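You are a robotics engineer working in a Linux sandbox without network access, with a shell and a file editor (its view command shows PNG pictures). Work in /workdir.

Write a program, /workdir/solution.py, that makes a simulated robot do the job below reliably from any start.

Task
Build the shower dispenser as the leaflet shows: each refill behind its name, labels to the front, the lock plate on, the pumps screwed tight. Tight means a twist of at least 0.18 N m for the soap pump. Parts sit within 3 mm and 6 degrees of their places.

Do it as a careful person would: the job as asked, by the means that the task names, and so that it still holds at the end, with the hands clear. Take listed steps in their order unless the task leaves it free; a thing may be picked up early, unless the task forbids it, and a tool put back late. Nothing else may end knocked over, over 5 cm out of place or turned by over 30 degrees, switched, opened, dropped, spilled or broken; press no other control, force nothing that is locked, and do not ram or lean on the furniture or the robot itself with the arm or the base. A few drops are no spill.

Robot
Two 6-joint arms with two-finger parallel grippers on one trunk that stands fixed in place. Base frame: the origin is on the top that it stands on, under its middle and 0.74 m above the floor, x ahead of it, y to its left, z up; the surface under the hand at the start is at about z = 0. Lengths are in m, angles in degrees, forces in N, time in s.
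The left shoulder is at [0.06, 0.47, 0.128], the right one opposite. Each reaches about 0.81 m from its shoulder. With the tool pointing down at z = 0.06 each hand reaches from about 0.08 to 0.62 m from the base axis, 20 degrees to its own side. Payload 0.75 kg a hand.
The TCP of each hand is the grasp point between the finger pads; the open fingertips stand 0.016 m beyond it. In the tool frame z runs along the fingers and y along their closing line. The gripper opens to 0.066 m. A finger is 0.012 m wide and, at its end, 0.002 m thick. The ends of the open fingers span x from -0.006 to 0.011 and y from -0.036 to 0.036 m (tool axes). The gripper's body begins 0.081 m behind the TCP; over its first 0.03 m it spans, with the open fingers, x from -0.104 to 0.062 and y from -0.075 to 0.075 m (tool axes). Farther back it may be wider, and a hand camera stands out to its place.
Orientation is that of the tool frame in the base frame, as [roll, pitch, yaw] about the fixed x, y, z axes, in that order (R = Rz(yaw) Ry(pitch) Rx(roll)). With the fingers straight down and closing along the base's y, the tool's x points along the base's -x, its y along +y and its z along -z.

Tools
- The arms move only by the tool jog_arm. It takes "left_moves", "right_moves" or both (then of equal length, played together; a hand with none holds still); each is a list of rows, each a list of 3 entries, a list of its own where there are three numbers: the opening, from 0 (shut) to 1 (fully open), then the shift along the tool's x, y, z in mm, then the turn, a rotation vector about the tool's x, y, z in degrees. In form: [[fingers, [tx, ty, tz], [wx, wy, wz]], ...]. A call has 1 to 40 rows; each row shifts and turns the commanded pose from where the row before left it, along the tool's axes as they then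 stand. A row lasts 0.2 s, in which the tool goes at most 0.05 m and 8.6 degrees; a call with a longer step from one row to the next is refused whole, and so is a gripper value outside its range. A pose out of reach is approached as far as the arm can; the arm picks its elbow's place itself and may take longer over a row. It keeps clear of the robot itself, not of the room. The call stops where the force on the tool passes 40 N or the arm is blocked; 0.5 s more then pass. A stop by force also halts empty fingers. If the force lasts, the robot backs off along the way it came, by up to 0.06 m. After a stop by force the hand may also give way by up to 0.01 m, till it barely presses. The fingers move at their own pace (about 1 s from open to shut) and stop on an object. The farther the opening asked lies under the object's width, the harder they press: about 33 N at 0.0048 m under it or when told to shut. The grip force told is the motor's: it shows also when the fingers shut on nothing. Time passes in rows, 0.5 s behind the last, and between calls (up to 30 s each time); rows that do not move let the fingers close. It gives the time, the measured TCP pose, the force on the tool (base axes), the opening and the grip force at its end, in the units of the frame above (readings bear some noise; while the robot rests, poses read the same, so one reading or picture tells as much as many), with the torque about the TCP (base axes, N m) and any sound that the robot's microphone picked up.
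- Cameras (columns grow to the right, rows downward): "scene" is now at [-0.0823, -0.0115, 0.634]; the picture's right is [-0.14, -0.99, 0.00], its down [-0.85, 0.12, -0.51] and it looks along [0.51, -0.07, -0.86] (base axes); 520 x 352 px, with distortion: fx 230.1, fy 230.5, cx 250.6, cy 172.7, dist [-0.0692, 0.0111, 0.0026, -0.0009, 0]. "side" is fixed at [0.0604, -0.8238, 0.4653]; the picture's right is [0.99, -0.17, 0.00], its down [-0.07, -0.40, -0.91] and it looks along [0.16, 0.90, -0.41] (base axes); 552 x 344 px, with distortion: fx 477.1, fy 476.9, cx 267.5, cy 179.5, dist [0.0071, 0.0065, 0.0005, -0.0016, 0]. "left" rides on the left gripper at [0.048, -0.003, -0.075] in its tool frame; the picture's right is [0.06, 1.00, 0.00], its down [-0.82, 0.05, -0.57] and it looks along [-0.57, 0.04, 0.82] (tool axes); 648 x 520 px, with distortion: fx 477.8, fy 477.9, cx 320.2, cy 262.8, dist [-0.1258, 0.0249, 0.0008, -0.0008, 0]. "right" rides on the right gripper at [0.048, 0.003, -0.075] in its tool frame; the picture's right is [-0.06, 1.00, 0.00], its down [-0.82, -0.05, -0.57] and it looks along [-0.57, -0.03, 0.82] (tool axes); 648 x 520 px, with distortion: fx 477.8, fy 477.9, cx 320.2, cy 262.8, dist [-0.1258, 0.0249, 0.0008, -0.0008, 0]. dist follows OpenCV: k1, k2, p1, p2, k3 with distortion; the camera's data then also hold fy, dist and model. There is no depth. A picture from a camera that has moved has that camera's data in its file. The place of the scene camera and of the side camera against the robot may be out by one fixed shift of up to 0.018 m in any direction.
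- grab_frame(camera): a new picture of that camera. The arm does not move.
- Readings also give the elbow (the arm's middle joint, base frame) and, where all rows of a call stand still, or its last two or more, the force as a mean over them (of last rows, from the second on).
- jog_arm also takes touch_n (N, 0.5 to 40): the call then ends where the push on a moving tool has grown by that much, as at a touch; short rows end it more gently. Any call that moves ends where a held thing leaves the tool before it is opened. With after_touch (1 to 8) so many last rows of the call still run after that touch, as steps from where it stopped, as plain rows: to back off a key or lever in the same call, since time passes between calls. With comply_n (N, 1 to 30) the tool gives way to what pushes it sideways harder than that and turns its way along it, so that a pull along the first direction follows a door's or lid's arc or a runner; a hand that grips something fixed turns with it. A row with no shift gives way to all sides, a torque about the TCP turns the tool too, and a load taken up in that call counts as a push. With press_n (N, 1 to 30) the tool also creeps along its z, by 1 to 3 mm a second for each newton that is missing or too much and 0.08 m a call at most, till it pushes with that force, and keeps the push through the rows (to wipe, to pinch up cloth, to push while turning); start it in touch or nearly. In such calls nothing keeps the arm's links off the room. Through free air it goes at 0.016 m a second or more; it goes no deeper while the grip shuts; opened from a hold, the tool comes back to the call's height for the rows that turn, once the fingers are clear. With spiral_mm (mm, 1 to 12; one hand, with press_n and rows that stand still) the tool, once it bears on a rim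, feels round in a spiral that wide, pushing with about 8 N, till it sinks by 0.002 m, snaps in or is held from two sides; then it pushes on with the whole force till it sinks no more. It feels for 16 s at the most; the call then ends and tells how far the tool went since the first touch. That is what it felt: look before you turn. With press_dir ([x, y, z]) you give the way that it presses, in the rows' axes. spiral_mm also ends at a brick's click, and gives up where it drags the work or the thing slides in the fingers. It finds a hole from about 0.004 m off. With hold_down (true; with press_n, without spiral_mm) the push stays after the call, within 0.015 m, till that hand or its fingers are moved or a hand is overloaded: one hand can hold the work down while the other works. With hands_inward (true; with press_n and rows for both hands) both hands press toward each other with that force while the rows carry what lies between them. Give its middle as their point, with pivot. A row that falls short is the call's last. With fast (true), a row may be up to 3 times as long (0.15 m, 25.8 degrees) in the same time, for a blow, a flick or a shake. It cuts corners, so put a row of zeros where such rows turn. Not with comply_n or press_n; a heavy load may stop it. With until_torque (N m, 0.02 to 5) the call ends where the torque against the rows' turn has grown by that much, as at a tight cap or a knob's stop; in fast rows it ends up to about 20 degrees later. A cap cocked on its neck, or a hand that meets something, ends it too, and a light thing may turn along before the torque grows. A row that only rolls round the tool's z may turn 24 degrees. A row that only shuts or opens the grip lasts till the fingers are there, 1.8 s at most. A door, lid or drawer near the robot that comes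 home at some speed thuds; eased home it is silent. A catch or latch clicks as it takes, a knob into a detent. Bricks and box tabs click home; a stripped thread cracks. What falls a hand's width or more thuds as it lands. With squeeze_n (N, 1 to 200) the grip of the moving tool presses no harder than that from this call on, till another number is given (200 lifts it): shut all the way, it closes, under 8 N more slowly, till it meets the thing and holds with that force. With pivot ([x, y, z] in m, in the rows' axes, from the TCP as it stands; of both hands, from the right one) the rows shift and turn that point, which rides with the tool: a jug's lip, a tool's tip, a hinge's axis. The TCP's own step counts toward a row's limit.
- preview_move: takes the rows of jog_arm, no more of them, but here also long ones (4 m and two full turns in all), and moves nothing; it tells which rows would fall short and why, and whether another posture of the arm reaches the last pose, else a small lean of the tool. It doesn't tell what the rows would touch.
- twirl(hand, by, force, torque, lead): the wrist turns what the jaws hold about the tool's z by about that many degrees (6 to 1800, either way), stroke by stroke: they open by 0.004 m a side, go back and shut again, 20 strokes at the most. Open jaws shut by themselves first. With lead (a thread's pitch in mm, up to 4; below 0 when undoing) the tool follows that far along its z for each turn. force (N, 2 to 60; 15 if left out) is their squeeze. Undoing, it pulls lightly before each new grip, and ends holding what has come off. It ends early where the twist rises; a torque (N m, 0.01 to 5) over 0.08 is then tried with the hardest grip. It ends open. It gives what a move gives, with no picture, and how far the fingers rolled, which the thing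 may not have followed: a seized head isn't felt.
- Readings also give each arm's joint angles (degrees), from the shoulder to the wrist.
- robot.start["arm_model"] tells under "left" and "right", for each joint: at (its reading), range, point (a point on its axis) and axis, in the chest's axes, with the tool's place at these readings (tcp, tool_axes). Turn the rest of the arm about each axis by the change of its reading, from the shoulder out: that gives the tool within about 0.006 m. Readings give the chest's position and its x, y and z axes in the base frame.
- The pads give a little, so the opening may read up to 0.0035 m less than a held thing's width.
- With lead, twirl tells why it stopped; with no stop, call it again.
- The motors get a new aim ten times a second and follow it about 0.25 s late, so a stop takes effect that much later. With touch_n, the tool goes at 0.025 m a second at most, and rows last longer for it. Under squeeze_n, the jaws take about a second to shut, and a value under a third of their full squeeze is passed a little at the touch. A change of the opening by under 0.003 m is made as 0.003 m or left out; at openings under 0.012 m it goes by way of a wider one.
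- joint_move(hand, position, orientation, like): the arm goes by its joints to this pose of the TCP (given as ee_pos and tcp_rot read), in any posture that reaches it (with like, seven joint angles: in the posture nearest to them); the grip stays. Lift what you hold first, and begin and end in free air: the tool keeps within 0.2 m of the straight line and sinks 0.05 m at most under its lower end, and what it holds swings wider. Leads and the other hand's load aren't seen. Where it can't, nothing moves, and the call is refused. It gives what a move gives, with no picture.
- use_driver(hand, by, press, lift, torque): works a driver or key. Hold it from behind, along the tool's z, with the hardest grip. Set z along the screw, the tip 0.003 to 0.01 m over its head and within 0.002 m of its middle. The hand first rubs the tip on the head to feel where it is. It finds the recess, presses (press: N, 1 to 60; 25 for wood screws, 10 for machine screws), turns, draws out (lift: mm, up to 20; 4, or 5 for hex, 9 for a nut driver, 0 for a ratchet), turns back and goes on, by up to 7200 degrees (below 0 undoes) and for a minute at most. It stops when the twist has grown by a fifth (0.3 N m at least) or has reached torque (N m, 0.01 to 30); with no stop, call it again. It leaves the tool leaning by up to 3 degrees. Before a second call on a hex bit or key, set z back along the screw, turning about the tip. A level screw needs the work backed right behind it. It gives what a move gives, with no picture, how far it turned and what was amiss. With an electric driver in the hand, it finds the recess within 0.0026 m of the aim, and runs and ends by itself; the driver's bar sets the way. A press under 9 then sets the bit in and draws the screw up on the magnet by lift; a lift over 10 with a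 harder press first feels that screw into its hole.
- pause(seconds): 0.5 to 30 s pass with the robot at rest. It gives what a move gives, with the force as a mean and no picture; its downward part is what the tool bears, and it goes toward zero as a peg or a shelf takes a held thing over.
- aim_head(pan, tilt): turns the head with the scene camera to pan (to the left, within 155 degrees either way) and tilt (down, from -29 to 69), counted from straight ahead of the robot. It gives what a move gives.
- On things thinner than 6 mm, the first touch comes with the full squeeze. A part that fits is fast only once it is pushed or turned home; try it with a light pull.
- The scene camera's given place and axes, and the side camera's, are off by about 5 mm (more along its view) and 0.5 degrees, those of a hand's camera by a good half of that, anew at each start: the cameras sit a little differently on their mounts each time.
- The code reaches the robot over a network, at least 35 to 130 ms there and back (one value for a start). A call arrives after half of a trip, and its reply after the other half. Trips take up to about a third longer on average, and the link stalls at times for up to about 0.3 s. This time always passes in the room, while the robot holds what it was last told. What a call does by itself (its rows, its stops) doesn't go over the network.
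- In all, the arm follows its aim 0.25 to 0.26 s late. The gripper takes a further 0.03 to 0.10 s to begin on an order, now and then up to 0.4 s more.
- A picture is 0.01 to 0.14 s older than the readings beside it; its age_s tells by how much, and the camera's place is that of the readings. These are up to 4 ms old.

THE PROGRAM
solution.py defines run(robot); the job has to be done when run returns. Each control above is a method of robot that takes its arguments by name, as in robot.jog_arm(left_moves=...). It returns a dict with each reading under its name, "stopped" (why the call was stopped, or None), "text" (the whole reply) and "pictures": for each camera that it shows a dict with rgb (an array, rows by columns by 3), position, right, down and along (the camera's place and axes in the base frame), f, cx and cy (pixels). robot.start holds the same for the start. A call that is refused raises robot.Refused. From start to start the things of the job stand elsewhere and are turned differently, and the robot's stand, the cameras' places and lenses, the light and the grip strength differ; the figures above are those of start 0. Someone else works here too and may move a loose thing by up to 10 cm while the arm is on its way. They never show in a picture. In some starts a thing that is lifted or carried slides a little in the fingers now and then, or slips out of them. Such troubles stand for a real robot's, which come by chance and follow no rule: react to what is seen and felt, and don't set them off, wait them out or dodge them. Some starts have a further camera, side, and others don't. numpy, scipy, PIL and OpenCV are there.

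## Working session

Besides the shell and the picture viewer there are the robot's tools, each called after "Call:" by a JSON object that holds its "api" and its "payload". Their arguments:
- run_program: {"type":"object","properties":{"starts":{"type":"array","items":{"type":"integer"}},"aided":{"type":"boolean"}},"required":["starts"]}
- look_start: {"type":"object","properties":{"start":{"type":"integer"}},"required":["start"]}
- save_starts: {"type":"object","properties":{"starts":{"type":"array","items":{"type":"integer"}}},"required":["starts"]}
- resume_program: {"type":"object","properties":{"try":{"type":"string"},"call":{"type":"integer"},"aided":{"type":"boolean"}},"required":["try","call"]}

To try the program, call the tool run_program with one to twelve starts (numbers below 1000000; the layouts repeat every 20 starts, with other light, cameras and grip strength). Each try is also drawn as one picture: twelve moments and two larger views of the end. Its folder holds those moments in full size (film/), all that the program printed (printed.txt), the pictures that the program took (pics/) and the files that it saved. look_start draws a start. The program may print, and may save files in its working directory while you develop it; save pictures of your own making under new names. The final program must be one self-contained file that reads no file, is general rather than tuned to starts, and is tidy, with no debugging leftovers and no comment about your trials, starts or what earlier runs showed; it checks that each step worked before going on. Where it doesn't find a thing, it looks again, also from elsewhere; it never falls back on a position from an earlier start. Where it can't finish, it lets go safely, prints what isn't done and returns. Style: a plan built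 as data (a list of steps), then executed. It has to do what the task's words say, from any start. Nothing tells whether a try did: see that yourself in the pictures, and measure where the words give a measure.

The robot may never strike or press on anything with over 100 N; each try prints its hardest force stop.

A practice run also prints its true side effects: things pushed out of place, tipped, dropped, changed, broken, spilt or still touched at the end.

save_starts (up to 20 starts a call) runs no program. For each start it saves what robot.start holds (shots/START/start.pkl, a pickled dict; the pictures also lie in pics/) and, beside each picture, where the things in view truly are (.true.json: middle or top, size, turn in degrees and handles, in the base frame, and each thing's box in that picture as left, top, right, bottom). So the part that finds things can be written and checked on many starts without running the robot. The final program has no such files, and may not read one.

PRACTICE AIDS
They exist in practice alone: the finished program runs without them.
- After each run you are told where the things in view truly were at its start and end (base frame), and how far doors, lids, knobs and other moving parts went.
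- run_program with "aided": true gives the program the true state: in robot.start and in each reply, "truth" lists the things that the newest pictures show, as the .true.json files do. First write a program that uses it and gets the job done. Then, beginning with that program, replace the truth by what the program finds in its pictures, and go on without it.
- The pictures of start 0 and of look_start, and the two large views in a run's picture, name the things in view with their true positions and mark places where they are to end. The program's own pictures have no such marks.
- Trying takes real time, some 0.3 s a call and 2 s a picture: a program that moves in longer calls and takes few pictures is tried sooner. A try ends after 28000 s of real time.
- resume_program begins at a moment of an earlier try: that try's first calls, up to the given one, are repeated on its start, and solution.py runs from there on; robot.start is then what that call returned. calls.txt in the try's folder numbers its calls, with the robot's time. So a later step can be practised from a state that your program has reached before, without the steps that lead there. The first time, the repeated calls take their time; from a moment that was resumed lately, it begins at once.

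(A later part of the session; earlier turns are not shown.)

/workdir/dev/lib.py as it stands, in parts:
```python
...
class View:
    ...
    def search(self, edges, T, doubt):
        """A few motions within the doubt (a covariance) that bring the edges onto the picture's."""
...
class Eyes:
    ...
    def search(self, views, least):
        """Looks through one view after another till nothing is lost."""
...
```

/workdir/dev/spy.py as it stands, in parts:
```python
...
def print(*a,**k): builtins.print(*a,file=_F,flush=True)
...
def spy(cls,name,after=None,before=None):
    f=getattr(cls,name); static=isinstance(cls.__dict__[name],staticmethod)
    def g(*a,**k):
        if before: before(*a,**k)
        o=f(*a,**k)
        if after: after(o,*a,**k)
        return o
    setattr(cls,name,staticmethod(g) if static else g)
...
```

View /workdir/tmp/m.png

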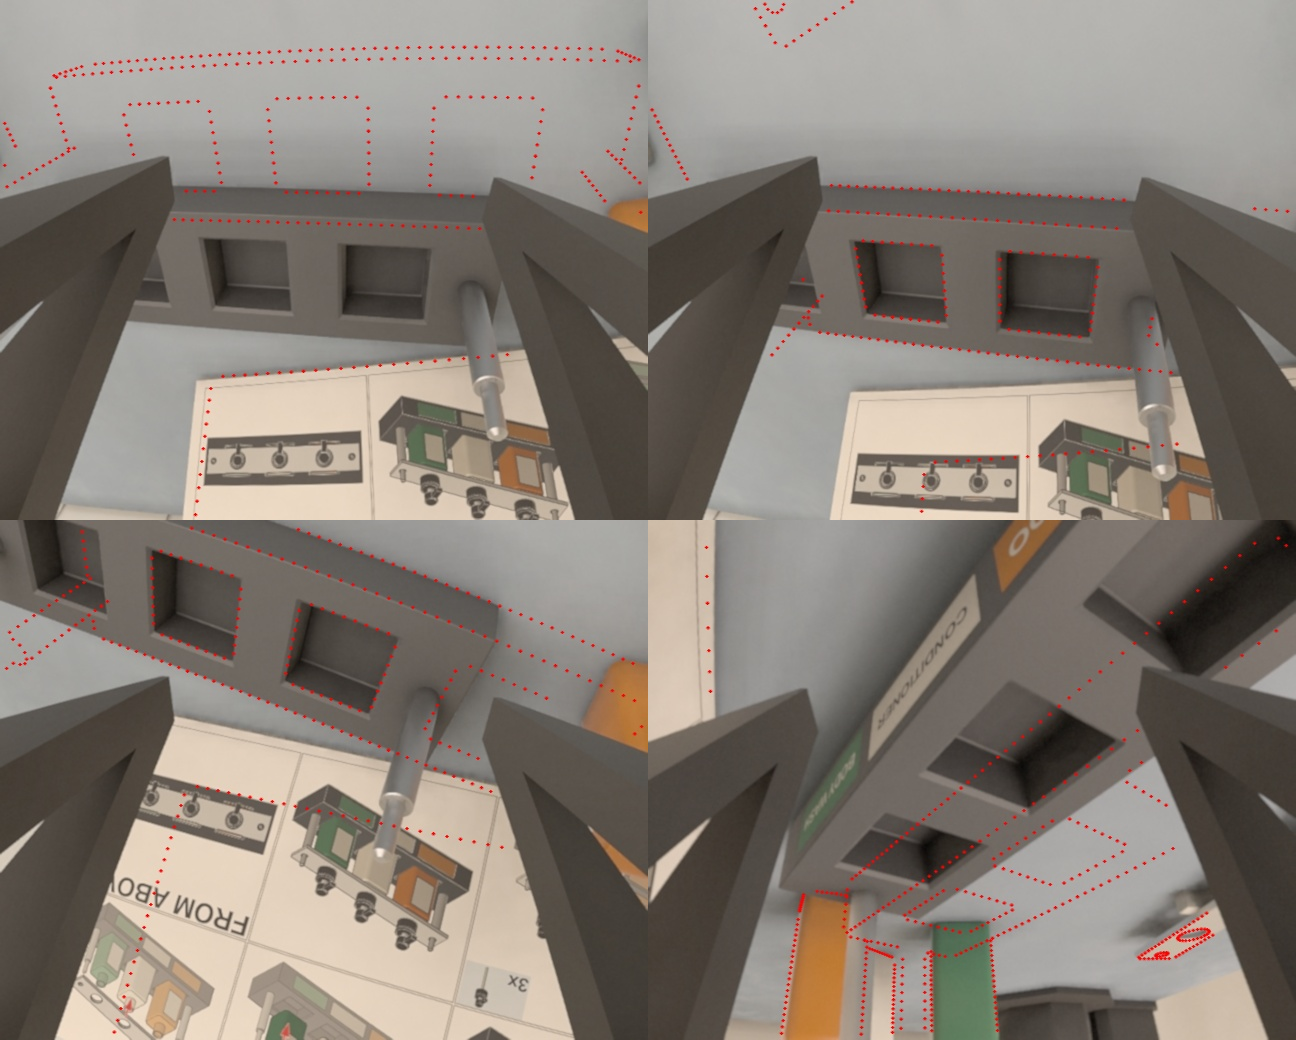

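```bash
cd /workdir; cat > tmp/l20.py <<'E'
import glob,re,numpy as np
rows=[]
for f in sorted(glob.glob('runs/0[234]*/spy.txt')):
    step=None; n=0; rnd=0
    for l in open(f):
        m=re.search(r'STEP (.*)',l)
        if m:
            if m.group(1)=='see the right fingers': rnd+=1; n=0
            step=m.group(1); n+= step=='look over the holder'; k=0
        m=re.search(r'\*(\w+) +(-?[\d.]+)(\{.*?\})?',l)
        if m and step and step.startswith('look over') and ' see ' in l:
            k+=1; rows.append((f.split('/')[1],rnd,step[14:],n,k,float(m.group(2)),m.group(3)))
print(len(rows))
for key in [('pumps',0),('holder',1),('holder',2)]:
    s=np.array([r[5] for r in rows if (r[2],r[3])==key and r[1]==1]); print(key,len(s),np.percentile(s,[0,1,2,5,10,50,90]).round(2))
for r in rows:
    if r[5]<0.7 or r[1]>1: print(r)
E
python tmp/l20.py | cut -c1-150 | head -90
```

```text
1079
('pumps', 0) 334 [0.36 0.39 0.53 0.74 0.79 0.89 0.94]
('holder', 1) 334 [0.02 0.05 0.13 0.7  0.75 0.88 0.95]
('holder', 2) 337 [0.02 0.06 0.3  0.58 0.71 0.84 0.92]
('021_start13', 1, 'holder', 2, 2, 0.1, '{59.2 -17.9 -0.0 -0.9 t0/0}')
('021_start17', 1, 'pumps', 0, 1, 0.39, '{35.3 -11.7 -0.0 0.7 t0/0}')
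('021_start17', 1, 'pumps', 0, 2, 0.36, '{45.7 -9.5 -0.1 0.8 t0/0}')
('021_start17', 1, 'pumps', 0, 3, 0.39, '{46.1 -10.7 -0.1 0.9 t0/0}')
('021_start17', 1, 'pumps', 0, 4, 0.37, '{46.5 -10.7 -0.1 0.9 t0/0}')
('021_start17', 1, 'pumps', 0, 5, 0.39, '{47.3 -11.5 -0.1 0.9 t0/0}')
('021_start17', 1, 'pumps', 0, 6, 0.44, '{47.5 -11.6 -0.1 0.9 t0/0}')
('021_start17', 1, 'pumps', 0, 7, 0.52, '{48.4 -11.3 -0.1 1.1 t0/0}')
('021_start17', 1, 'pumps', 0, 8, 0.53, '{48.5 -11.2 -0.1 1.1 t0/0}')
('021_start17', 1, 'holder', 1, 1, 0.09, '{42.6 -7.5 0.0 0.9 t0/0}')
('021_start17', 1, 'holder', 1, 2, 0.06, '{42.3 -7.6 0.0 0.9 t0/0}')
('021_start17', 1, 'holder', 1, 3, 0.05, '{42.0 -7.6 0.0 0.9 t0/0}')
('021_start17', 1, 'holder', 1, 4, 0.02, '{41.8 -7.5 0.0 0.9 t0/0}')
('021_start17', 1, 'holder', 1, 5, 0.05, '{41.6 -7.4 0.0 0.9 t0/0}')
('021_start17', 1, 'holder', 1, 6, 0.15, '{41.4 -7.4 0.0 0.9 t0/0}')
('021_start17', 1, 'holder', 1, 7, 0.05, '{40.0 -9.9 0.0 1.7 t0/0}')
('021_start17', 1, 'holder', 1, 8, 0.03, '{39.8 -10.0 0.0 1.7 t0/0}')
('021_start18', 1, 'holder', 2, 2, 0.02, '{52.0 -48.5 -0.1 1.0 t0/0}')
('022_start19', 2, 'pumps', 0, 1, 0.9, '{1.9 -1.1 0.1 0.8 t0/0}')
('022_start19', 2, 'pumps', 0, 2, 0.73, '{1.5 1.0 0.3 0.6 t0/0}')
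('022_start19', 2, 'holder', 1, 1, 0.64, '{-1.0 1.2 -0.0 0.7 t0/0}')
('022_start19', 2, 'holder', 1, 2, 0.52, '{-1.0 1.2 -0.0 0.7 t0/0}')
('022_start19', 2, 'holder', 2, 1, 0.78, '{0.3 0.9 -0.1 0.5 t0/0}')
('022_start19', 2, 'holder', 2, 2, 0.66, '{0.3 0.8 -0.1 0.5 t0/0}')
('022_start19', 3, 'pumps', 0, 1, 0.81, '{2.7 -1.3 0.1 0.6 t0/0}')
('022_start19', 3, 'pumps', 0, 2, 0.87, '{2.3 -1.1 0.2 0.5 t0/0}')
('022_start19', 3, 'holder', 1, 1, 0.67, '{0.9 0.2 -0.0 0.5 t0/0}')
('022_start19', 3, 'holder', 1, 2, 0.46, '{0.8 0.2 0.0 0.5 t0/0}')
('022_start19', 3, 'holder', 1, 3, 0.78, '{0.7 0.2 0.0 0.5 t0/0}')
('022_start19', 3, 'holder', 2, 1, 0.63, '{-0.3 0.7 -0.0 0.6 t0/0}')
('022_start19', 3, 'holder', 2, 2, 0.82, '{-0.3 0.7 -0.0 0.6 t0/0}')
('022_start5', 2, 'pumps', 0, 1, 0.81, '{2.1 -1.1 0.1 1.7 t0/0}')
('022_start5', 2, 'pumps', 0, 2, 0.89, '{1.7 -0.3 0.1 1.7 t0/0}')
('022_start5', 2, 'holder', 1, 1, 0.67, '{-1.7 0.4 -0.0 0.1 t0/0}')
('022_start5', 2, 'holder', 1, 2, 0.74, '{-1.4 0.4 -0.0 0.1 t0/0}')
('022_start5', 2, 'holder', 2, 1, 0.82, '{0.5 0.9 0.0 -0.1 t0/0}')
('022_start5', 2, 'holder', 2, 2, 0.65, '{0.5 0.1 0.0 -0.2 t0/0}')
('022_start5', 3, 'pumps', 0, 1, 0.88, '{2.2 -0.4 0.2 0.5 t0/0}')
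('022_start5', 3, 'pumps', 0, 2, 0.79, '{2.9 3.6 0.3 0.6 t0/0}')
('022_start5', 3, 'holder', 1, 1, 0.59, '{2.8 2.3 -0.3 -0.5 t0/0}')
('022_start5', 3, 'holder', 1, 2, 0.74, '{2.9 2.3 -0.3 -0.5 t0/0}')
('022_start5', 3, 'holder', 2, 1, 0.85, '{3.0 2.4 -0.4 -0.5 t0/0}')
('022_start5', 3, 'holder', 2, 2, 0.89, '{3.0 2.4 -0.4 -0.5 t0/0}')
('023_start9', 2, 'pumps', 0, 1, 0.93, '{-0.5 -2.1 -0.0 0.4 t0/0}')
('023_start9', 2, 'pumps', 0, 2, 0.94, '{-0.2 -1.3 -0.0 0.4 t0/0}')
('023_start9', 2, 'holder', 1, 1, 0.92, '{-2.4 -0.5 -0.0 0.7 t0/0}')
('023_start9', 2, 'holder', 1, 2, 0.92, '{-2.3 -0.5 -0.0 0.7 t0/0}')
('023_start9', 2, 'holder', 2, 1, 0.8, '{-2.8 0.9 -0.1 0.8 t0/0}')
('023_start9', 2, 'holder', 2, 2, 0.95, '{-2.5 1.0 -0.1 0.8 t0/0}')
('024_start2', 1, 'holder', 2, 2, 0.02, '{-53.6 45.3 0.2 0.4 t0/0}')
('024_start8', 1, 'holder', 2, 1, 0.68, '{-1.8 2.8 0.1 0.7 t0/0}')
('027_start15', 1, 'holder', 2, 2, 0.68, '{-3.1 3.4 0.3 0.5 t0/0}')
('027_start16', 1, 'pumps', 0, 1, 0.66, '{-3.2 3.9 0.1 -0.3 t0/0}')
('027_start8', 1, 'holder', 2, 1, 0.62, '{-2.2 6.6 -0.0 1.0 t0/0}')
('028_start145', 1, 'holder', 1, 2, 0.5, '{-29.6 -71.7 0.1 0.6 t0/0}')
('028_start145', 1, 'holder', 2, 1, 0.51, '{-25.4 -71.8 0.1 0.4 t0/0}')
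('028_start145', 1, 'holder', 2, 2, 0.56, '{-24.6 -72.8 -0.0 0.3 t0/0}')
('028_start16', 1, 'pumps', 0, 1, 0.67, '{-3.2 3.7 0.1 -0.3 t0/0}')
('029_start15', 1, 'holder', 2, 1, 0.68, '{-3.2 3.4 0.2 0.5 t0/0}')
('029_start8', 1, 'holder', 2, 1, 0.62, '{-2.3 5.6 -0.0 0.9 t0/0}')
('031_start175', 1, 'holder', 2, 2, 0.24, '{-21.0 60.1 0.2 -0.1 t0/0}')
('031_start176', 1, 'pumps', 0, 1, 0.64, '{-0.7 3.3 0.1 -0.5 t0/0}')
('031_start178', 1, 'holder', 2, 2, 0.69, '{1.0 -0.7 -0.0 -0.0 t0/0}')
('031_start185', 1, 'holder', 1, 2, 0.48, '{-30.8 -73.9 -0.0 0.6 t0/0}')
('031_start185', 1, 'holder', 2, 1, 0.47, '{-25.9 -73.1 -0.0 0.3 t0/0}')
('031_start185', 1, 'holder', 2, 2, 0.49, '{-25.8 -74.7 0.0 0.2 t0/0}')
('031_start185', 1, 'holder', 2, 3, 0.4, '{-25.4 -74.9 -0.0 0.2 t0/0}')
('031_start185', 1, 'holder', 2, 4, 0.33, '{-25.5 -74.9 0.0 0.2 t0/0}')
('032_start194', 1, 'holder', 1, 2, 0.65, '{1.9 -3.4 0.0 -0.0 t0/0}')
('032_start195', 1, 'holder', 2, 2, 0.69, '{-1.0 1.4 0.2 0.3 t0/0}')
('032_start203', 1, 'holder', 1, 2, 0.68, '{-5.4 3.4 -0.1 0.3 t0/0}')
('032_start205', 2, 'pumps', 0, 1, 0.87, '{-0.3 0.2 -0.1 -0.5 t0/0}')
('032_start205', 2, 'pumps', 0, 2, 0.92, '{-0.0 0.8 -0.1 -0.5 t0/0}')
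('032_start205', 2, 'holder', 1, 1, 0.51, '{1.1 2.7 0.1 -0.7 t0/0}')
('032_start205', 2, 'holder', 1, 2, 0.44, '{1.0 2.7 0.1 -0.7 t0/0}')
('032_start205', 2, 'holder', 1, 3, 0.62, '{2.0 4.4 0.1 -0.7 t0/0}')
('032_start205', 2, 'holder', 2, 1, 0.5, '{1.3 3.1 0.1 -0.8 t0/0}')
('032_start205', 2, 'holder', 2, 2, 0.7, '{1.4 3.2 0.2 -0.8 t0/0}')
('032_start205', 3, 'pumps', 0, 1, 0.91, '{-0.8 2.5 0.0 -0.6 t0/0}')
('032_start205', 3, 'pumps', 0, 2, 0.87, '{-0.8 2.6 0.1 -0.6 t0/0}')
('032_start205', 3, 'holder', 1, 1, 0.83, '{0.7 2.7 -0.1 -0.6 t0/0}')
('032_start205', 3, 'holder', 1, 2, 0.8, '{0.7 2.9 -0.1 -0.6 t0/0}')
('032_start205', 3, 'holder', 2, 1, 0.93, '{0.8 2.6 -0.1 -0.6 t0/0}')
('032_start205', 3, 'holder', 2, 2, 0.85, '{0.8 2.6 -0.1 -0.6 t0/0}')
('033_start207', 1, 'holder', 2, 1, 0.59, '{-10.2 3.1 0.3 0.4 t0/0}')
('033_start207', 1, 'holder', 2, 2, 0.67, '{-2.6 6.2 0.2 1.1 t0/0}')
```

```bash
cd /workdir; cat src/i_hands.py
```

```text
# ---------------------------------------------------------------- handling

THREAD_TURN, THREAD_PITCH = 728, 0.003
RUN_IN, OVERRUN, RUN_OUT = 28, 18, 45
SET_PRESS, START_PRESS = 0.009, 0.004
MOST_PUSH = 15
TIGHT_TWIST, FIRM_TWIST = 0.18, 0.3
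NUDGES = ((0, 0, 0), (0, 0, 0), (1.5, 0, 0), (-1.5, 0, 0), (0, 1.5, 0.5), (0, -1.5, -0.5))
VAGUE = {"bottle": 0.8 * MM, "plate": 0.8 * MM, "pump": 2 * MM}


@dataclass
class Thread:
    """How a pump is screwed onto its bottle."""
    set_at: float  # the spout's heading when it was set on
    turn: float = 0  # the degrees screwed since
    end: float = THREAD_TURN  # the degrees at which it is expected to stop
    drag: float = 0.2  # the twist that is read while it runs freely
    twist: float = 0  # the most twist beyond that in the last stroke
    tight: bool = False


class Hands:
    """Takes things, sets them into their places and screws the pumps on."""

    def __init__(self, room, arms, eyes):
        self.room, self.arms, self.eyes = room, arms, eyes
        self.threads, self.seen_tight, self.unscrewed = {}, set(), []
        self.misfits, self.relayed = [], False

    def close_on(self, arm, thing, goal, second_look):
        """Brings the open fingers round a thing, to the pose that goal gives, and shuts them."""
        arm.width = width_at(thing, inv(thing.pose()) @ goal())
        arm.set_grip(arm.width + SPARE)
        planned = goal()
        arm.travel(backed(arm, planned))
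        self.eyes.look(arm, thing)
        if apart(planned, goal())[1] > 20 * DEG:
            raise Trouble(f"the {thing.name} is turned otherwise than it seemed")
        if second_look:
            self.eyes.glance()
            arm.straight(backed(arm, goal(), 0.025))
            arm.settle(backed(arm, goal(), 0.025), tries=2)
            self.eyes.look(arm, thing)
        else:
            arm.settle(backed(arm, goal()), tolerance=3 * MM, tries=2)
        arm.unreached.append(goal())
        arm.straight(goal())
        if np.linalg.norm(arm.miss(goal(), PAD)) > 0.013:
            raise Trouble(f"the way to the {thing.name} is blocked")
        arm.settle(goal())
        arm.unreached.pop()
        arm.set_grip(0)
        if not arm.gripping():
            thing.lose()
            raise Trouble(f"the fingers didn't close on the {thing.name}")

    @staticmethod
    def jostle(place):
        """What has been pressed on may have slid a little."""
        if place.parent:
            place.parent.root().loosen(spread(1.5, 1.5, 0, 0, 0, 0.5))

    def let_go(self, arm, thing, place):
        arm.set_grip(arm.width + SPARE)
        thing.put(place)
        self.jostle(place)
        arm.straight(backed(arm, arm.pose()))
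        self.eyes.look(arm, thing)

    def pick(self, arm, thing, grasp):
        self.close_on(arm, thing, lambda: thing.pose() @ grasp, second_look=True)
        self.room.note_rest()
        clear = thing.pose()[2, 3] + max(thing.place.depth + HOVER, 0.03)
        along_pads = log(inv(arm.pose()) @ thing.pose() @ grasp) * (1, 0, 1, 0, 1, 0)
        thing.put(Place(arm.tool, exp(along_pads) @ inv(grasp), IN_GRIP[thing.kind]))
        arm.doubts = 0
        arm.joints.loosen(np.full(6, 0.1 * DEG))
        for _ in range(3):
            if thing.pose()[2, 3] < clear - 0.008:
                arm.straight(raised(arm.pose(), clear - thing.pose()[2, 3]))
                self.eyes.look(arm, thing)

    @staticmethod
    def lower(arm, thing, target, depth):
        """Lowers a held thing toward its target, steering it, till it sinks no more."""
        seat, foot = target @ inv(thing.local), thing.local[:3, 3]
        height, trim, stuck = -arm.miss(seat, foot)[2], np.zeros(3), 0
        while stuck < (1 if height < 0.003 or arm.wrench()[0][2] > MOST_PUSH else 4) and height > -0.006:
            free = height > depth + 0.006
            step = 0.004 if height > depth - 0.006 else 0.015 if 0.025 < height < depth - 0.015 else 0.008
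            arm.straight(pose(trim) @ raised(seat, height - step - 0.002 * stuck), step=0.004, free=free)
            miss = arm.miss(seat, foot)
            if not free:
                trim = np.clip(trim + 0.6 * miss * (1, 1, 0), -0.004, 0.004)
            stuck = stuck + 1 if height + miss[2] < 0.001 else 0
            height = -miss[2]

    def set_down(self, arm, thing, place):
        """Sets a thing into its place; where the fingertips reach below it, it slides the last bit by itself.

        A misfit that has pushed the thing along the fingers counts twice, so that the thing is gripped anew.
        """
        subjects = [thing] + [place.parent] * (place.parent is not None)

        def hover():
            return place.hover() @ inv(thing.local)

        arm.travel(hover())
        thing.loosen(IN_GRIP[thing.kind] / 3)
        self.eyes.look(arm, *subjects)
        self.eyes.glance()
        for tries, (x, y, turn) in enumerate(NUDGES):
            if joint_room(arm, [hover(), place.pose() @ inv(thing.local)], JOINT_STOPS) < 0:
                break
            if place.parent and (tries or self.room.vagueness(place, thing) > VAGUE[thing.kind]):
                self.eyes.peek(arm, place.parent.root())
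                arm.travel(hover())
            arm.settle(hover(), thing.local[:3, 3])
            self.eyes.look(arm, *subjects)
            gripped = apply(inv(thing.local), PAD)
            short = max(0.002 - (inv(thing.local) @ FINGERTIP)[2], 0) if place.parent else 0
            self.lower(arm, thing, place.pose() @ exp(spread(x, y, short / MM, 0, 0, turn)), place.depth - short)
            thing.loosen(IN_GRIP[thing.kind] / 3)
            self.eyes.look(arm, *subjects)
            if not place.parent or -0.006 < thing.pose()[2, 3] - place.pose()[2, 3] < max(0.005, short + 0.003):
                return (self.start_thread if place.turn else self.let_go)(arm, thing, place)
            arm.straight(hover())
            arm.settle(hover(), thing.local[:3, 3], tolerance=2 * MM, tries=2)
            self.jostle(place)
            if np.linalg.norm(apply(thing.local, gripped) - PAD) > 0.0025:
                self.misfits.append(thing)
                break
        self.misfits.append(thing)
        raise Trouble(f"the {thing.name} doesn't go in")

    def best_move(self, thing, places):
        """The move that brings a thing to one of the places, or nearer to that."""
        stuck = self.misfits.count(thing) >= 2
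        direct = None if stuck else plan_move(self.arms, thing, places)
        if direct and (direct[0] < 3 or thing.held() or self.relayed):
            return direct
        stops = self.room.stops(thing)
        relay = plan_move(self.arms, thing, places, stops)
        if relay and not (direct and direct[0] < relay[0] + 0.7):
            return relay
        return direct or plan_move(self.arms, thing, places + stops[:48], self.room.beds(thing))

    def bring(self, things, places):
        """Brings the handiest of the things to one of the places, or to a stop on the way."""
        for arm in self.arms:
            if arm.load():
                if arm.load() not in things or arm.doubts > 1:
                    return self.put_aside()
                things = [arm.load()]
        moves = [(*move, thing) for thing in things if thing.place and not self.room.pinned(thing)
                 for move in [self.best_move(thing, places)] if move]
        if not moves:
            self.put_aside()
            for thing in things:
                if thing.place and not thing.parent:
                    thing.lose()
            raise Trouble("no grasp leads there")
        _, arm, grasp, place, thing = cheapest(moves)[0]
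        if not arm.load():
            self.pick(arm, thing, grasp)
        self.set_down(arm, thing, place)
        self.misfits, self.relayed = [], place not in places

    def shed(self, arm, thing):
        """Lowers a thing as it hangs onto a free spot till it touches, and lets it go."""
        attitude = pose(R=thing.pose()[:3, :3]) @ pose(-thing.shape.centre())
        attitude = raised(attitude, -apply(attitude, thing.shape.corners())[..., 2].min())
        move = plan_move([arm], thing, [], self.room.spots(thing, attitude))
        if move is None:
            raise Trouble(f"the {thing.name} can't be set down")
        arm.travel(raised(move[3].pose(), 0.05) @ inv(thing.local))
        self.lower(arm, thing, move[3].pose(), 0.04)
        arm.open_wide()
        thing.lose()
        arm.straight(backed(arm, arm.pose()))

    def put_aside(self):
        """Sets down whatever is held, upright if that can be done."""
        for arm in self.arms:
            thing = arm.load()
            sure = thing and arm.doubts < 2 and self.misfits.count(thing) < 3
            move = sure and plan_move([arm], thing, [], self.room.stops(thing))
            if move:
                self.set_down(arm, thing, move[3])
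            elif thing:
                self.shed(arm, thing)

    def screwed(self, bottle):
        """The degrees by which the pump on a bottle has been turned since it was set on."""
        spout = heading(self.room.pump_on(bottle).local)
        thread = self.threads.setdefault(bottle, Thread(spout))
        return thread.turn + wrap(thread.set_at - spout - thread.turn * DEG) / DEG

    @staticmethod
    def twist(arm):
        """The torque against a clockwise turn about the pads."""
        force, torque = arm.wrench()
        return (torque - np.cross(arm.pose()[:3, :3] @ PAD, force))[2]

    @staticmethod
    def helix(start, turn, step):
        """The degrees and the tool's pose at each step of a clockwise stroke."""
        return [(angle, raised(about(apply(start, PAD), -Z * angle * DEG) @ start, -THREAD_PITCH * angle / 360))
                for angle in np.linspace(0, turn, int(abs(turn) / step) + 2)[1:]]

    @staticmethod
    def rolled(arm, start, turn):
        """The degrees by which the tool has turned clockwise from a pose, in a stroke meant to be that long."""
        return turn / 2 - wrap(heading(arm.joints.pose() @ inv(start)) + turn / 2 * DEG) / DEG

    def start_thread(self, arm, pump, place):
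        """Turns a pump while it is still pressed on, and lets go; a new grip could lift it off the thread's start."""
        def roomy(T):
            poses = [T, backed(arm, T)]
            return joint_room(arm, poses) > 0 and clearance(arm, poses, arm.width + SPARE).min() > 0

        start = arm.joints.pose()
        way = itertools.takewhile(roomy, (T for _, T in self.helix(start, place.turn, 4)))
        arm.go([raised(T, -SET_PRESS) for T in (start, start, *way)], free=False)
        turn = self.rolled(arm, start, place.turn)
        self.let_go(arm, pump, replace(place, local=place.local @ turned(-Z * turn * DEG)))
        self.threads[place.parent] = Thread(heading(pump.local) + turn * DEG, turn)

    def tighten(self, arm, thread, turn, least):
        """Turns in small steps, past the least degrees only till the twist is firm or has been up for a while.

        Gives whether it is firm at the end.
        """
        angles, poses = zip(*self.helix(arm.joints.pose(), turn, 2.5))
        twists = []
        for angle, aim in zip(angles, arm.aims_for(map(arm.joints.angles_for, poses))):
            arm.jog([aim] * 2)
            twists.append(self.twist(arm))
            drag = min(np.percentile(twists, 25), thread.drag)
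            firm = twists[-1] - drag > FIRM_TWIST
            if angle > least and (firm or max(twists[:-4], default=0) - drag > TIGHT_TWIST):
                break
        thread.drag, thread.twist = drag, max(twists) - drag
        return firm

    def begin_stroke(self, pump, wanted, slip=0):
        """Grips a pump's collar; gives the arm, the grasp and the degrees that it can turn."""
        stroke = plan_stroke(self.arms, pump, wanted, slip)
        if stroke is None:
            raise Trouble("the pump can't be reached")
        arm, grasp, _ = stroke
        self.seen_tight.clear()
        self.close_on(arm, pump, lambda: upright_at(pump) @ grasp, second_look=False)
        return stroke

    def end_stroke(self, arm, bottle, followed):
        """Lets go of a pump that should have followed by so many degrees; gives how far it is seen to be screwed."""
        pump, thread = self.room.pump_on(bottle), self.threads[bottle]
        thread.turn = self.screwed(bottle) + followed
        sunk = np.clip(thread.turn, 0, THREAD_TURN) / 360 * THREAD_PITCH
        local = pose((LOOSE_PUMP - sunk) * Z) @ turned(Z * (heading(pump.local) - followed * DEG))
        self.let_go(arm, pump, Place(bottle, local, spread(1, 1, 2, 1.5, 1.5, 10), pump.place.depth))
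        return self.screwed(bottle)

    def screw(self, bottle):
        """One stroke on a bottle's pump: a long one, or near the thread's end a slow one that tightens.

        A pump that is still loose is pressed down first, so that its thread takes.
        The pump is tight if it stops where its end was expected, under a firm twist or as the fingers slip on it.
        """
        pump, before = self.room.pump_on(bottle), self.screwed(bottle)
        thread, left = self.threads[bottle], self.threads[bottle].end - before
        last = left < RUN_IN + 15
        ahead = max(left, 0) if left > -8 else 70
        wanted = ahead + OVERRUN if last else left - RUN_IN
        arm, grasp, turn = self.begin_stroke(pump, wanted, OVERRUN + 10 if last else 0)
        start, firm, thread.twist = arm.joints.pose(), False, 0
        if last:
            firm = self.tighten(arm, thread, turn, max(left - 5, 12))
        else:
            if before < FIRST_TURN / 2:
                start = raised(start, min(arm.miss(upright_at(pump) @ grasp, PAD)[2], 0) - START_PRESS)
                arm.straight(start, free=False)
            arm.go([T for _, T in self.helix(start, turn, STROKE_STEP)], free=False, until_torque=0.3)
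        rolled = self.rolled(arm, start, turn)
        after = self.end_stroke(arm, bottle, np.clip(ahead, rolled - OVERRUN, rolled) if last else rolled)
        thread.tight = abs(after - thread.end) < 6 and (firm or (thread.twist > TIGHT_TWIST and abs(left) < 4))
        stalled = firm or after - before < min(20, turn / 2)
        thread.end = after if stalled else max(thread.end, THREAD_TURN)

    def overshot(self, bottle):
        """Whether a pump's spout has gone past its heading, and the pump may still be set on anew."""
        return self.screwed(bottle) > THREAD_TURN + 6 and self.unscrewed.count(bottle) < 2

    def unscrew(self, bottle):
        """Undoes a bottle's pump till it stands loose; a short first stroke shows whether it follows."""
        pump, screwed = self.room.pump_on(bottle), self.screwed(bottle)
        self.unscrewed.append(bottle)
        self.threads[bottle].tight = False
        wanted, slip = -RUN_IN, RUN_IN
        while screwed > -RUN_OUT / 2:
            arm, _, turn = self.begin_stroke(pump, wanted, slip)
            start = arm.joints.pose()
            arm.go([T for _, T in self.helix(start, turn, STROKE_STEP)], free=False)
            before, screwed = screwed, self.end_stroke(arm, bottle, self.rolled(arm, start, turn))
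            if screwed > before + turn / 4:
                raise Trouble("the pump can't be undone")
            wanted, slip = -screwed - RUN_OUT, 0

    def review(self, bottle):
        """Looks whether the spout of a tight pump still points as it did."""
        pump, thread = self.room.pump_on(bottle), self.threads[bottle]
        arm = self.eyes.go_and_see(self.arms, [apply(pump.pose(), SPOUT.centre())])
        if arm is None:
            raise Trouble("the pump can't be looked at")
        pump.loosen(spread(0, 0, 0, 0, 0, 60))
        self.eyes.look(arm, pump)
        if self.room.doubt(pump, bottle)[5, 5] < (3 * DEG) ** 2:
            thread.tight = abs(self.screwed(bottle) - thread.end) < 6
            if thread.tight:
                self.seen_tight.add(bottle)

    def recover(self):
        """Gets both hands clear after a mishap, and looks what it has shifted."""
        for arm in self.arms:
            if not arm.parked:
                if arm.load():
                    with contextlib.suppress(Trouble):
                        arm.straight(overhead(arm.side, arm.pose(), arm.pose()[2, 3] + 0.03))
                if not arm.load():
                    if arm.grip == 0 and arm.opening > 0.004:
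                        arm.set_grip(arm.opening + SPARE)
                    arm.straight(backed(arm, arm.pose(), 0.04))
                arm.park()
        self.eyes.glance()
```

```bash
cd /workdir; grep -h -o "the [a-z ]* has been moved$" runs/0[3]*/spy.txt | sort | uniq -c; grep -h -o "^[a-z ]*: the [a-z ]* is not where it was" runs/03*/spy.txt | sed 's/shampoo\|conditioner\|body wash/B/g' | sort | uniq -c | sort -rn | head -20; ls dev/old; ls runs/028_start145 runs/031_start185 | grep -v '^v'; grep -n "see" runs/031_start185/spy.txt | head -16 | cut -c1-160
```

```text
      1 the body wash has been moved
      3 the holder has been moved
      2 the pump stand has been moved
      8 put the B behind its name: the B is not where it was
      7 put the lock plate on: the lock plate is not where it was
      5 see that the pumps have stayed tight: the B is not where it was
      5 look over the holder: the holder is not where it was
      2 set a pump on the B: the pump is not where it was
      2 see that the pumps have stayed tight: the holder is not where it was
      1 set a pump on the B: the B is not where it was
      1 see that the pumps have stayed tight: the pump is not where it was
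020.py
021.py
022.py
023.py
024.py
027.py
028.py
029.py
030.py
031.py
032.py
033.py
034.py
035.py
036.py
037.py
038.py
039.py
040.py
src_023
t01.py
runs/028_start145:
calls.txt
film
film.png
log.pkl
pics
printed.txt
solution.py
spy.txt

runs/031_start185:
calls.txt
film
film.png
log.pkl
pics
printed.txt
solution.py
spy.txt
1:#0 t=0 cpu=0 STEP see the right fingers
2:#8   see 
13:#9 t=13 cpu=34 STEP see the left fingers
15:#12   see holde 0.93 *pump  0.92{-3.0 0.1 0.0 1.2 t0/0} pump 0.93 pump 0.86 pump 0.76
16:#14   see holde 0.88 *pump  0.93{-5.0 0.8 0.1 0.9 t0/0} lock  0.80 pump 0.93 pump 0.73 pump 0.95
18:#16   see *holde 0.77{-5.8 1.5 0.0 -0.1 t0/0} shamp 0.88 condi 0.80 lock  0.87
19:#18   see *holde 0.48{-30.8 -73.9 -0.0 0.6 t0/0} shamp 0.85 lock  0.99
21:#23   see lock  0.98 *holde 0.47{-25.9 -73.1 -0.0 0.3 t0/0} pump 0.82 pump 0.88 pump  0.56
22:#25   see *holde 0.49{-25.8 -74.7 0.0 0.2 t0/0} pump  0.56 pump 0.91 lock  0.95
23:#27   see *holde 0.40{-25.4 -74.9 -0.0 0.2 t0/0} pump 0.85 pump  0.47 pump 0.87 pump 0.80 lock  0.98
24:#29   see *holde 0.33{-25.5 -74.9 0.0 0.2 t0/0} pump 0.71 lock  0.97 pump 0.84 pump 0.80 pump  0.47
27:#36   see *holde 0.87{0.4 1.3 0.1 0.2 t0/0}
29:#38   see *holde 0.66{0.6 1.4 0.1 0.2 t0/0} lock  0.83
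31:#40   see holde 0.78 *shamp 0.93{0.3 0.8 -0.1 0.0 t0/0} condi 0.78
33:#42   see lock  0.96 *body  0.82{0.0 1.2 0.0 -1.1 t0/0}
34:#46   see holde 0.78 *body  0.68{-0.3 0.3 0.1 -1.0 t0/0} pump 0.72 pump 0.85 lock  0.82 pump  0.44
```

```bash
cd /workdir; cat src/c_vision.py
```

```text
# ---------------------------------------------------------------- matching shapes in pictures

FLATNESS = np.diag(spread(0.2, 0.2, 0.2, 0.15, 0.15, 0.15) ** 2)
TILE = 0.14
TILES = list(itertools.product(np.arange(-0.06, 0.66, TILE), np.arange(-0.49, 0.5, TILE)))


def picture_pose(picture):
    axes = np.array([picture["right"], picture["down"], picture["along"]], float).T
    u, _, vt = np.linalg.svd(axes)
    return pose(picture["position"], u @ vt)


def thinned(edges, count):
    some = np.unique(np.linspace(0, len(edges["points"]) - 1, count).astype(int))
    return {key: value[some] for key, value in edges.items()}


def hits(offset, strength, width):
    """For each edge point, from 0 to 1, how well the picture has an edge there."""
    return np.minimum(2 * strength, 1) * np.exp(-(offset / width) ** 2)


def best_fit(fits):
    return max(filter(None, fits), key=lambda fit: fit["score"], default=None)


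def hue_of(light):
    """The shares of red and green in most of the light."""
    light = np.median(light, axis=(0, 1))
    return light[:2] / light.sum()


def ink_in(light):
    """How much darker than their ground the darkest strokes in a patch are."""
    grey = light.mean(2)
    return 1 - np.percentile(cv2.GaussianBlur(grey, (0, 0), 1) / cv2.GaussianBlur(grey, (0, 0), 5), 4)


class View:
    """One picture, with its lens and the frame of its camera."""

    def __init__(self, picture, camera):
        rgb = np.asarray(picture["rgb"], np.float32)
        self.camera = camera
        self.colour = cv2.GaussianBlur(rgb, (0, 0), 1.2)
        self.light = cv2.GaussianBlur((rgb / 255) ** 2.2, (0, 0), 0.7)
        self.focal = np.float32([picture["f"], picture.get("fy", picture["f"])])
        self.centre = np.float32([picture["cx"], picture["cy"]])
        self.lens = np.float32(picture.get("dist", np.zeros(5)))
        self.free = np.zeros(rgb.shape[:2], np.uint8)
        self.free[4:-4, 4:-4] = 1

    def pixels(self, points):
        """Where points given in the camera's frame show."""
        x, y = (points[..., i] / np.maximum(points[..., 2], 1e-3) for i in (0, 1))
        k1, k2, p1, p2 = self.lens[:4]
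        r2 = np.minimum(x * x + y * y, 2.2)
        gain = 1 + k1 * r2 + k2 * r2 * r2
        return np.stack([x * gain + 2 * p1 * x * y + p2 * (r2 + 2 * x * x),
                         y * gain + 2 * p2 * x * y + p1 * (r2 + 2 * y * y)], -1) * self.focal + self.centre

    @staticmethod
    def read(image, pixels):
        """The image's values at a table of pixels."""
        return cv2.remap(image, pixels.astype(np.float32), None, cv2.INTER_LINEAR, borderMode=cv2.BORDER_REPLICATE)

    def cover(self, points, margin):
        """Leaves out of the picture the hull of these points (in the camera's frame)."""
        hull = cv2.convexHull(np.clip(self.pixels(points), -5000, 5000).round().astype(np.int32))
        cv2.fillConvexPoly(self.free, hull, 0)
        cv2.polylines(self.free, [hull], True, 0, 2 * margin)

    def cover_fingers(self, opening):
        for hull, sign in itertools.product(FINGER_HULLS, (-1, 1)):
            corners = (hull + opening / 2 * Y) * (1, sign, 1)
            points = np.linspace(corners[:, None], corners[None], 6).reshape(-1, 3)
            self.cover(apply(inv(self.camera.local), points), 6)

    def cover_balls(self, balls):
        """Leaves out of the picture these balls (in the base frame)."""
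        centres = apply(inv(self.camera.pose()), balls[:, :3])
        for centre, pixel, radius in zip(centres, self.pixels(centres), balls[:, 3]):
            if centre[2] > 0.05:
                size = self.focal[0] * (radius + 0.012) / centre[2]
                cv2.circle(self.free, np.clip(pixel, -5000, 5000).astype(int).tolist(), int(size), 0, -1)

    def without(self, things):
        """The same picture with these things left out."""
        view = copy.copy(self)
        view.free = self.free.copy()
        for thing in things:
            for corners in apply(inv(self.camera.pose()) @ thing.pose(), thing.shape.corners()):
                if (corners[:, 2] > 0.02).all():
                    view.cover(corners, 1)
        return view

    def shows(self, points, others):
        """Which points (in the camera's frame) are in the picture, with none of the others before them."""
        column, row = np.clip(self.pixels(points).round(), 0, np.subtract(self.free.shape[::-1], 1)).astype(int).T
        keep = (points[:, 2] > 0.02) & (self.free[row, column] > 0)
        for other, to_other in others:
            keep[keep] = ~other.hides(apply(to_other, points[keep]), to_other[:3, 3])
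        return keep

    def outline(self, shape, T, others=None):
        """The edge points that show when shape has the pose T in the camera's frame.

        Without others, only the shape itself hides any, and the picture has no bounds.
        """
        eye = inv(T)[:3, 3]
        edges = shape.edges(eye)
        keep = edges["shows"]
        if others is not None:
            keep &= self.shows(apply(T, edges["probe"]), others)
        keep[keep] = ~shape.hides(edges["probe"][keep], eye)
        edges = {key: value[keep] for key, value in edges.items()}
        edges["pixels"] = self.pixels(apply(T, edges["points"]))

        def slope(direction):
            return (self.pixels(apply(T, edges["points"] + 1e-5 * direction)) - edges["pixels"]) / 1e-5

        edges["tangent"] = unit(slope(edges["along"]))
        normal = edges["tangent"][:, ::-1] * (-1, 1)
        edges["normal"] = normal * np.where(dot(normal, slope(edges["out"])) < 0, -1, 1)[:, None]
        shift = np.stack([dot(slope(axis), edges["normal"]) for axis in (X, Y, Z)], 1)
        edges["jacobian"] = np.c_[shift, np.cross(edges["points"], shift)]
        return edges

    @staticmethod
    def contrast(inside, outside, tint):
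        """How strongly the colour steps, in the expected way where there is one."""
        step = inside - outside
        size = np.where(tint.any(-1), np.maximum(dot(step, tint), 0), 0.8 * np.sqrt(dot(step, step)))
        return size / np.sqrt(((inside + outside).mean(-1) / 2 + 20) / 100)

    def match(self, edges, reach, width):
        """For each edge point: the offset to the picture's edge along its normal, and that edge's strength."""
        steps = np.arange(-reach - 1, reach + 1.01, 0.5)
        line = edges["pixels"][:, None] + steps[:, None] * edges["normal"][:, None]
        light = sum(self.read(self.light, line + k * edges["tangent"][:, None]) for k in (-2, 0, 2)) / 3
        colour = 255 * light ** (1 / 2.2)
        size = self.contrast(colour[:, :-4], colour[:, 4:], edges["tint"][:, None])
        steps, rows = steps[2:-2], np.arange(len(line))
        peak = (size > np.roll(size, 1, 1)) & (size >= np.roll(size, -1, 1)) & (size > 4)
        peak[:, [0, -1]] = False
        strength = peak * size ** 2 / (size ** 2 + 100) * np.sqrt(size / (size.max(1, keepdims=True) + 1e-6))
        best = (strength / (1 + (steps / width) ** 2)).argmax(1)

        def summit(curve, i):
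            a, b, c = (curve[rows, np.clip(i + k, 0, len(steps) - 1)] for k in (-1, 0, 1))
            shift = np.clip(0.25 * (a - c) / np.minimum(a - 2 * b + c, -1e-9), -0.3, 0.3)
            return steps[i] + shift, b >= np.maximum(a, c)

        steepness = np.linalg.norm(light[:, :-4] - light[:, 4:], axis=2)
        near = abs(np.arange(len(steps)) - best[:, None]) <= 2
        exact, is_summit = summit(steepness, (steepness * near).argmax(1))
        return np.where(is_summit, exact, summit(size, best)[0]), strength[rows, best]

    def agreement(self, edges, points, gap):
        """For each row of places (in the camera's frame) for the edge points, how well the picture agrees."""
        pixels = self.pixels(points.astype(np.float32))
        sides = (self.read(self.colour, pixels + k * gap * edges["normal"]) for k in (-1, 1))
        size = self.contrast(*sides, edges["tint"].astype(np.float32))
        return (size / (size + 20) * self.read(self.free, pixels)) @ edges["weight"] / edges["weight"].sum()

    def search(self, edges, T, doubt):
        """A few motions within the doubt (a covariance) that bring the edges onto the picture's."""
        rng = np.random.default_rng(0)
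        some = thinned(edges, 120)
        root = np.linalg.cholesky(doubt)
        sway = np.percentile(np.linalg.norm(edges["jacobian"] @ root, axis=1), 80)
        best = np.zeros((1, 6))
        for scatter, gap in ((1.4, np.clip(sway / 3, 2, 14)), (0.4, np.clip(sway / 6, 2, 7)), (0.15, 3), (0.06, 2)):
            draws = np.r_[best, best[rng.integers(len(best), size=1500)] + scatter * rng.normal(size=(1500, 6))]
            motion = (draws @ root.T)[:, None]
            swing = np.cross(motion[..., 3:], some["points"])
            points = some["points"] + motion[..., :3] + swing + np.cross(motion[..., 3:], swing) / 2
            best = draws[np.argsort(0.002 * dot(draws, draws) - self.agreement(some, apply(T, points), gap))[:30]]
        chosen = []
        for motion in best @ root.T:
            if all(abs(edges["jacobian"] @ (motion - other)).mean() > 2 for other in chosen):
                chosen.append(motion)
        return chosen[:2]

    def refine(self, shape, T, doubt, others, motion):
        prior = np.linalg.inv(doubt)
        for reach, width in ((8, 4), (6, 2.5), (4, 1.5), (3, 1), (3, 1)):
            edges = self.outline(shape, T @ exp(motion), others)
            if len(edges["points"]) < 12:
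                return None
            offset, strength = self.match(edges, reach, width)
            weighted = edges["jacobian"].T * edges["weight"] * strength / (width ** 2 + offset ** 2)
            information = weighted @ edges["jacobian"]
            change = np.linalg.solve(information + prior, weighted @ offset - prior @ motion)
            motion = log(exp(motion) @ exp(change))
        found = hits(offset, strength, 1.3)
        return {"pose": T @ exp(motion), "edges": edges, "count": len(found),
                "information": information, "slope": weighted @ offset - information @ change,
                "score": found @ edges["weight"] / edges["weight"].sum() - 0.003 * motion @ prior @ motion}

    def spin(self, shape, T, others, reach):
        """The pose T turned about its z, within a reach, till most of the outline is found."""
        def found(P):
            edges = self.outline(shape, P, others)
            return (hits(*self.match(edges, 4, 2), 2) - 0.3).sum() if len(edges["points"]) else 0

        return max((T @ turned(Z * turn) for turn in np.arange(-reach, reach, 5 * DEG)), key=found)

    def fit(self, shape, T, doubt, others=(), guesses=()):
        """The best fit of shape near the pose T in the camera's frame; None if too little of it shows."""
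        edges = self.outline(shape, T, others)
        if len(edges["points"]) < 20:
            return None
        starts = [np.zeros(6), *guesses]
        if np.percentile(dot(edges["jacobian"] @ doubt, edges["jacobian"]), 80) > 2.5 ** 2:
            starts += self.search(edges, T, doubt)
        best = best_fit(self.refine(shape, T, doubt, others, motion) for motion in starts)
        if best and doubt[5, 5] > (15 * DEG) ** 2:
            motion = log(inv(T) @ self.spin(shape, best["pose"], others, min(3 * doubt[5, 5] ** 0.5, np.pi)))
            best = best_fit([best, self.refine(shape, T, doubt, others, motion)])
        return best

    def share(self, shape, fit):
        """How much of the shape's outline a fit could see."""
        return fit["count"] / len(self.outline(shape, fit["pose"])["points"])

    def scan(self, shape, attitudes, step, tiles=TILES, ground=None):
        """Poses of shape in these attitudes, a grid step apart, from the one that agrees best downward.

        With a ground, each pose is lifted till it rests on that.
        """
        to_camera = inv(self.camera.pose())
        ticks = np.arange(-TILE / 2, TILE / 2, step) + step / 2
        shifts = np.array(list(itertools.product(ticks, ticks, [0])))
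        found = []
        for x, y in tiles:
            spots = apply(to_camera, shifts + (x, y, 0))
            if not self.shows(spots, ()).any():
                continue
            gap = np.clip(step * self.focal[0] / spots[:, 2].mean(), 2, 14)
            for attitude in attitudes:
                T = pose((x, y, 0)) @ attitude
                edges = self.outline(shape, to_camera @ T)
                if len(edges["points"]) >= 20:
                    edges = thinned(edges, 48)
                    if ground:
                        shifts[:, 2] = ground.lift(apply(T, edges["points"]) + shifts[:, None] * (1, 1, 0))
                    points = apply(to_camera @ T, edges["points"]) + (shifts @ to_camera[:3, :3].T)[:, None]
                    scores = self.agreement(edges, points, gap)
                    found += [(scores[i], pose(shifts[i]) @ T) for i in np.argsort(-scores)[:2]]
        chosen = []
        for _, T in sorted(found, key=lambda entry: -entry[0])[:300]:
            if all(np.linalg.norm(log(inv(other) @ T) * (1, 1, 1, 0.05, 0.05, 0.05)) > 0.025 for other in chosen):
                chosen.append(T)
                yield T

    def inside(self, edges):
        """The light from just inside the edges."""
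        return self.read(self.light, (edges["pixels"] - 3 * edges["normal"])[None])

    def patch(self, T, field, others):
        """The light from a field that faces -y in the frame T (in the camera's); None if too little shows."""
        xs, zs = (np.arange(-size, size + 0.1, 0.5) for size in field["half"])
        points = apply(T, MM * np.stack(np.broadcast_arrays(xs, -field["out"], field["height"] + zs[:, None]), -1))
        probes = points[::4].reshape(-1, 3) - 2 * MM * T[:3, 1]
        columns = self.shows(probes, others).reshape(-1, len(xs)).all(0)
        if dot(T[:3, 1], unit(probes.mean(0))) > 0.35 and columns.mean() >= field["least"]:
            return self.read(self.light, self.pixels(points[:, columns]))
        return None
```

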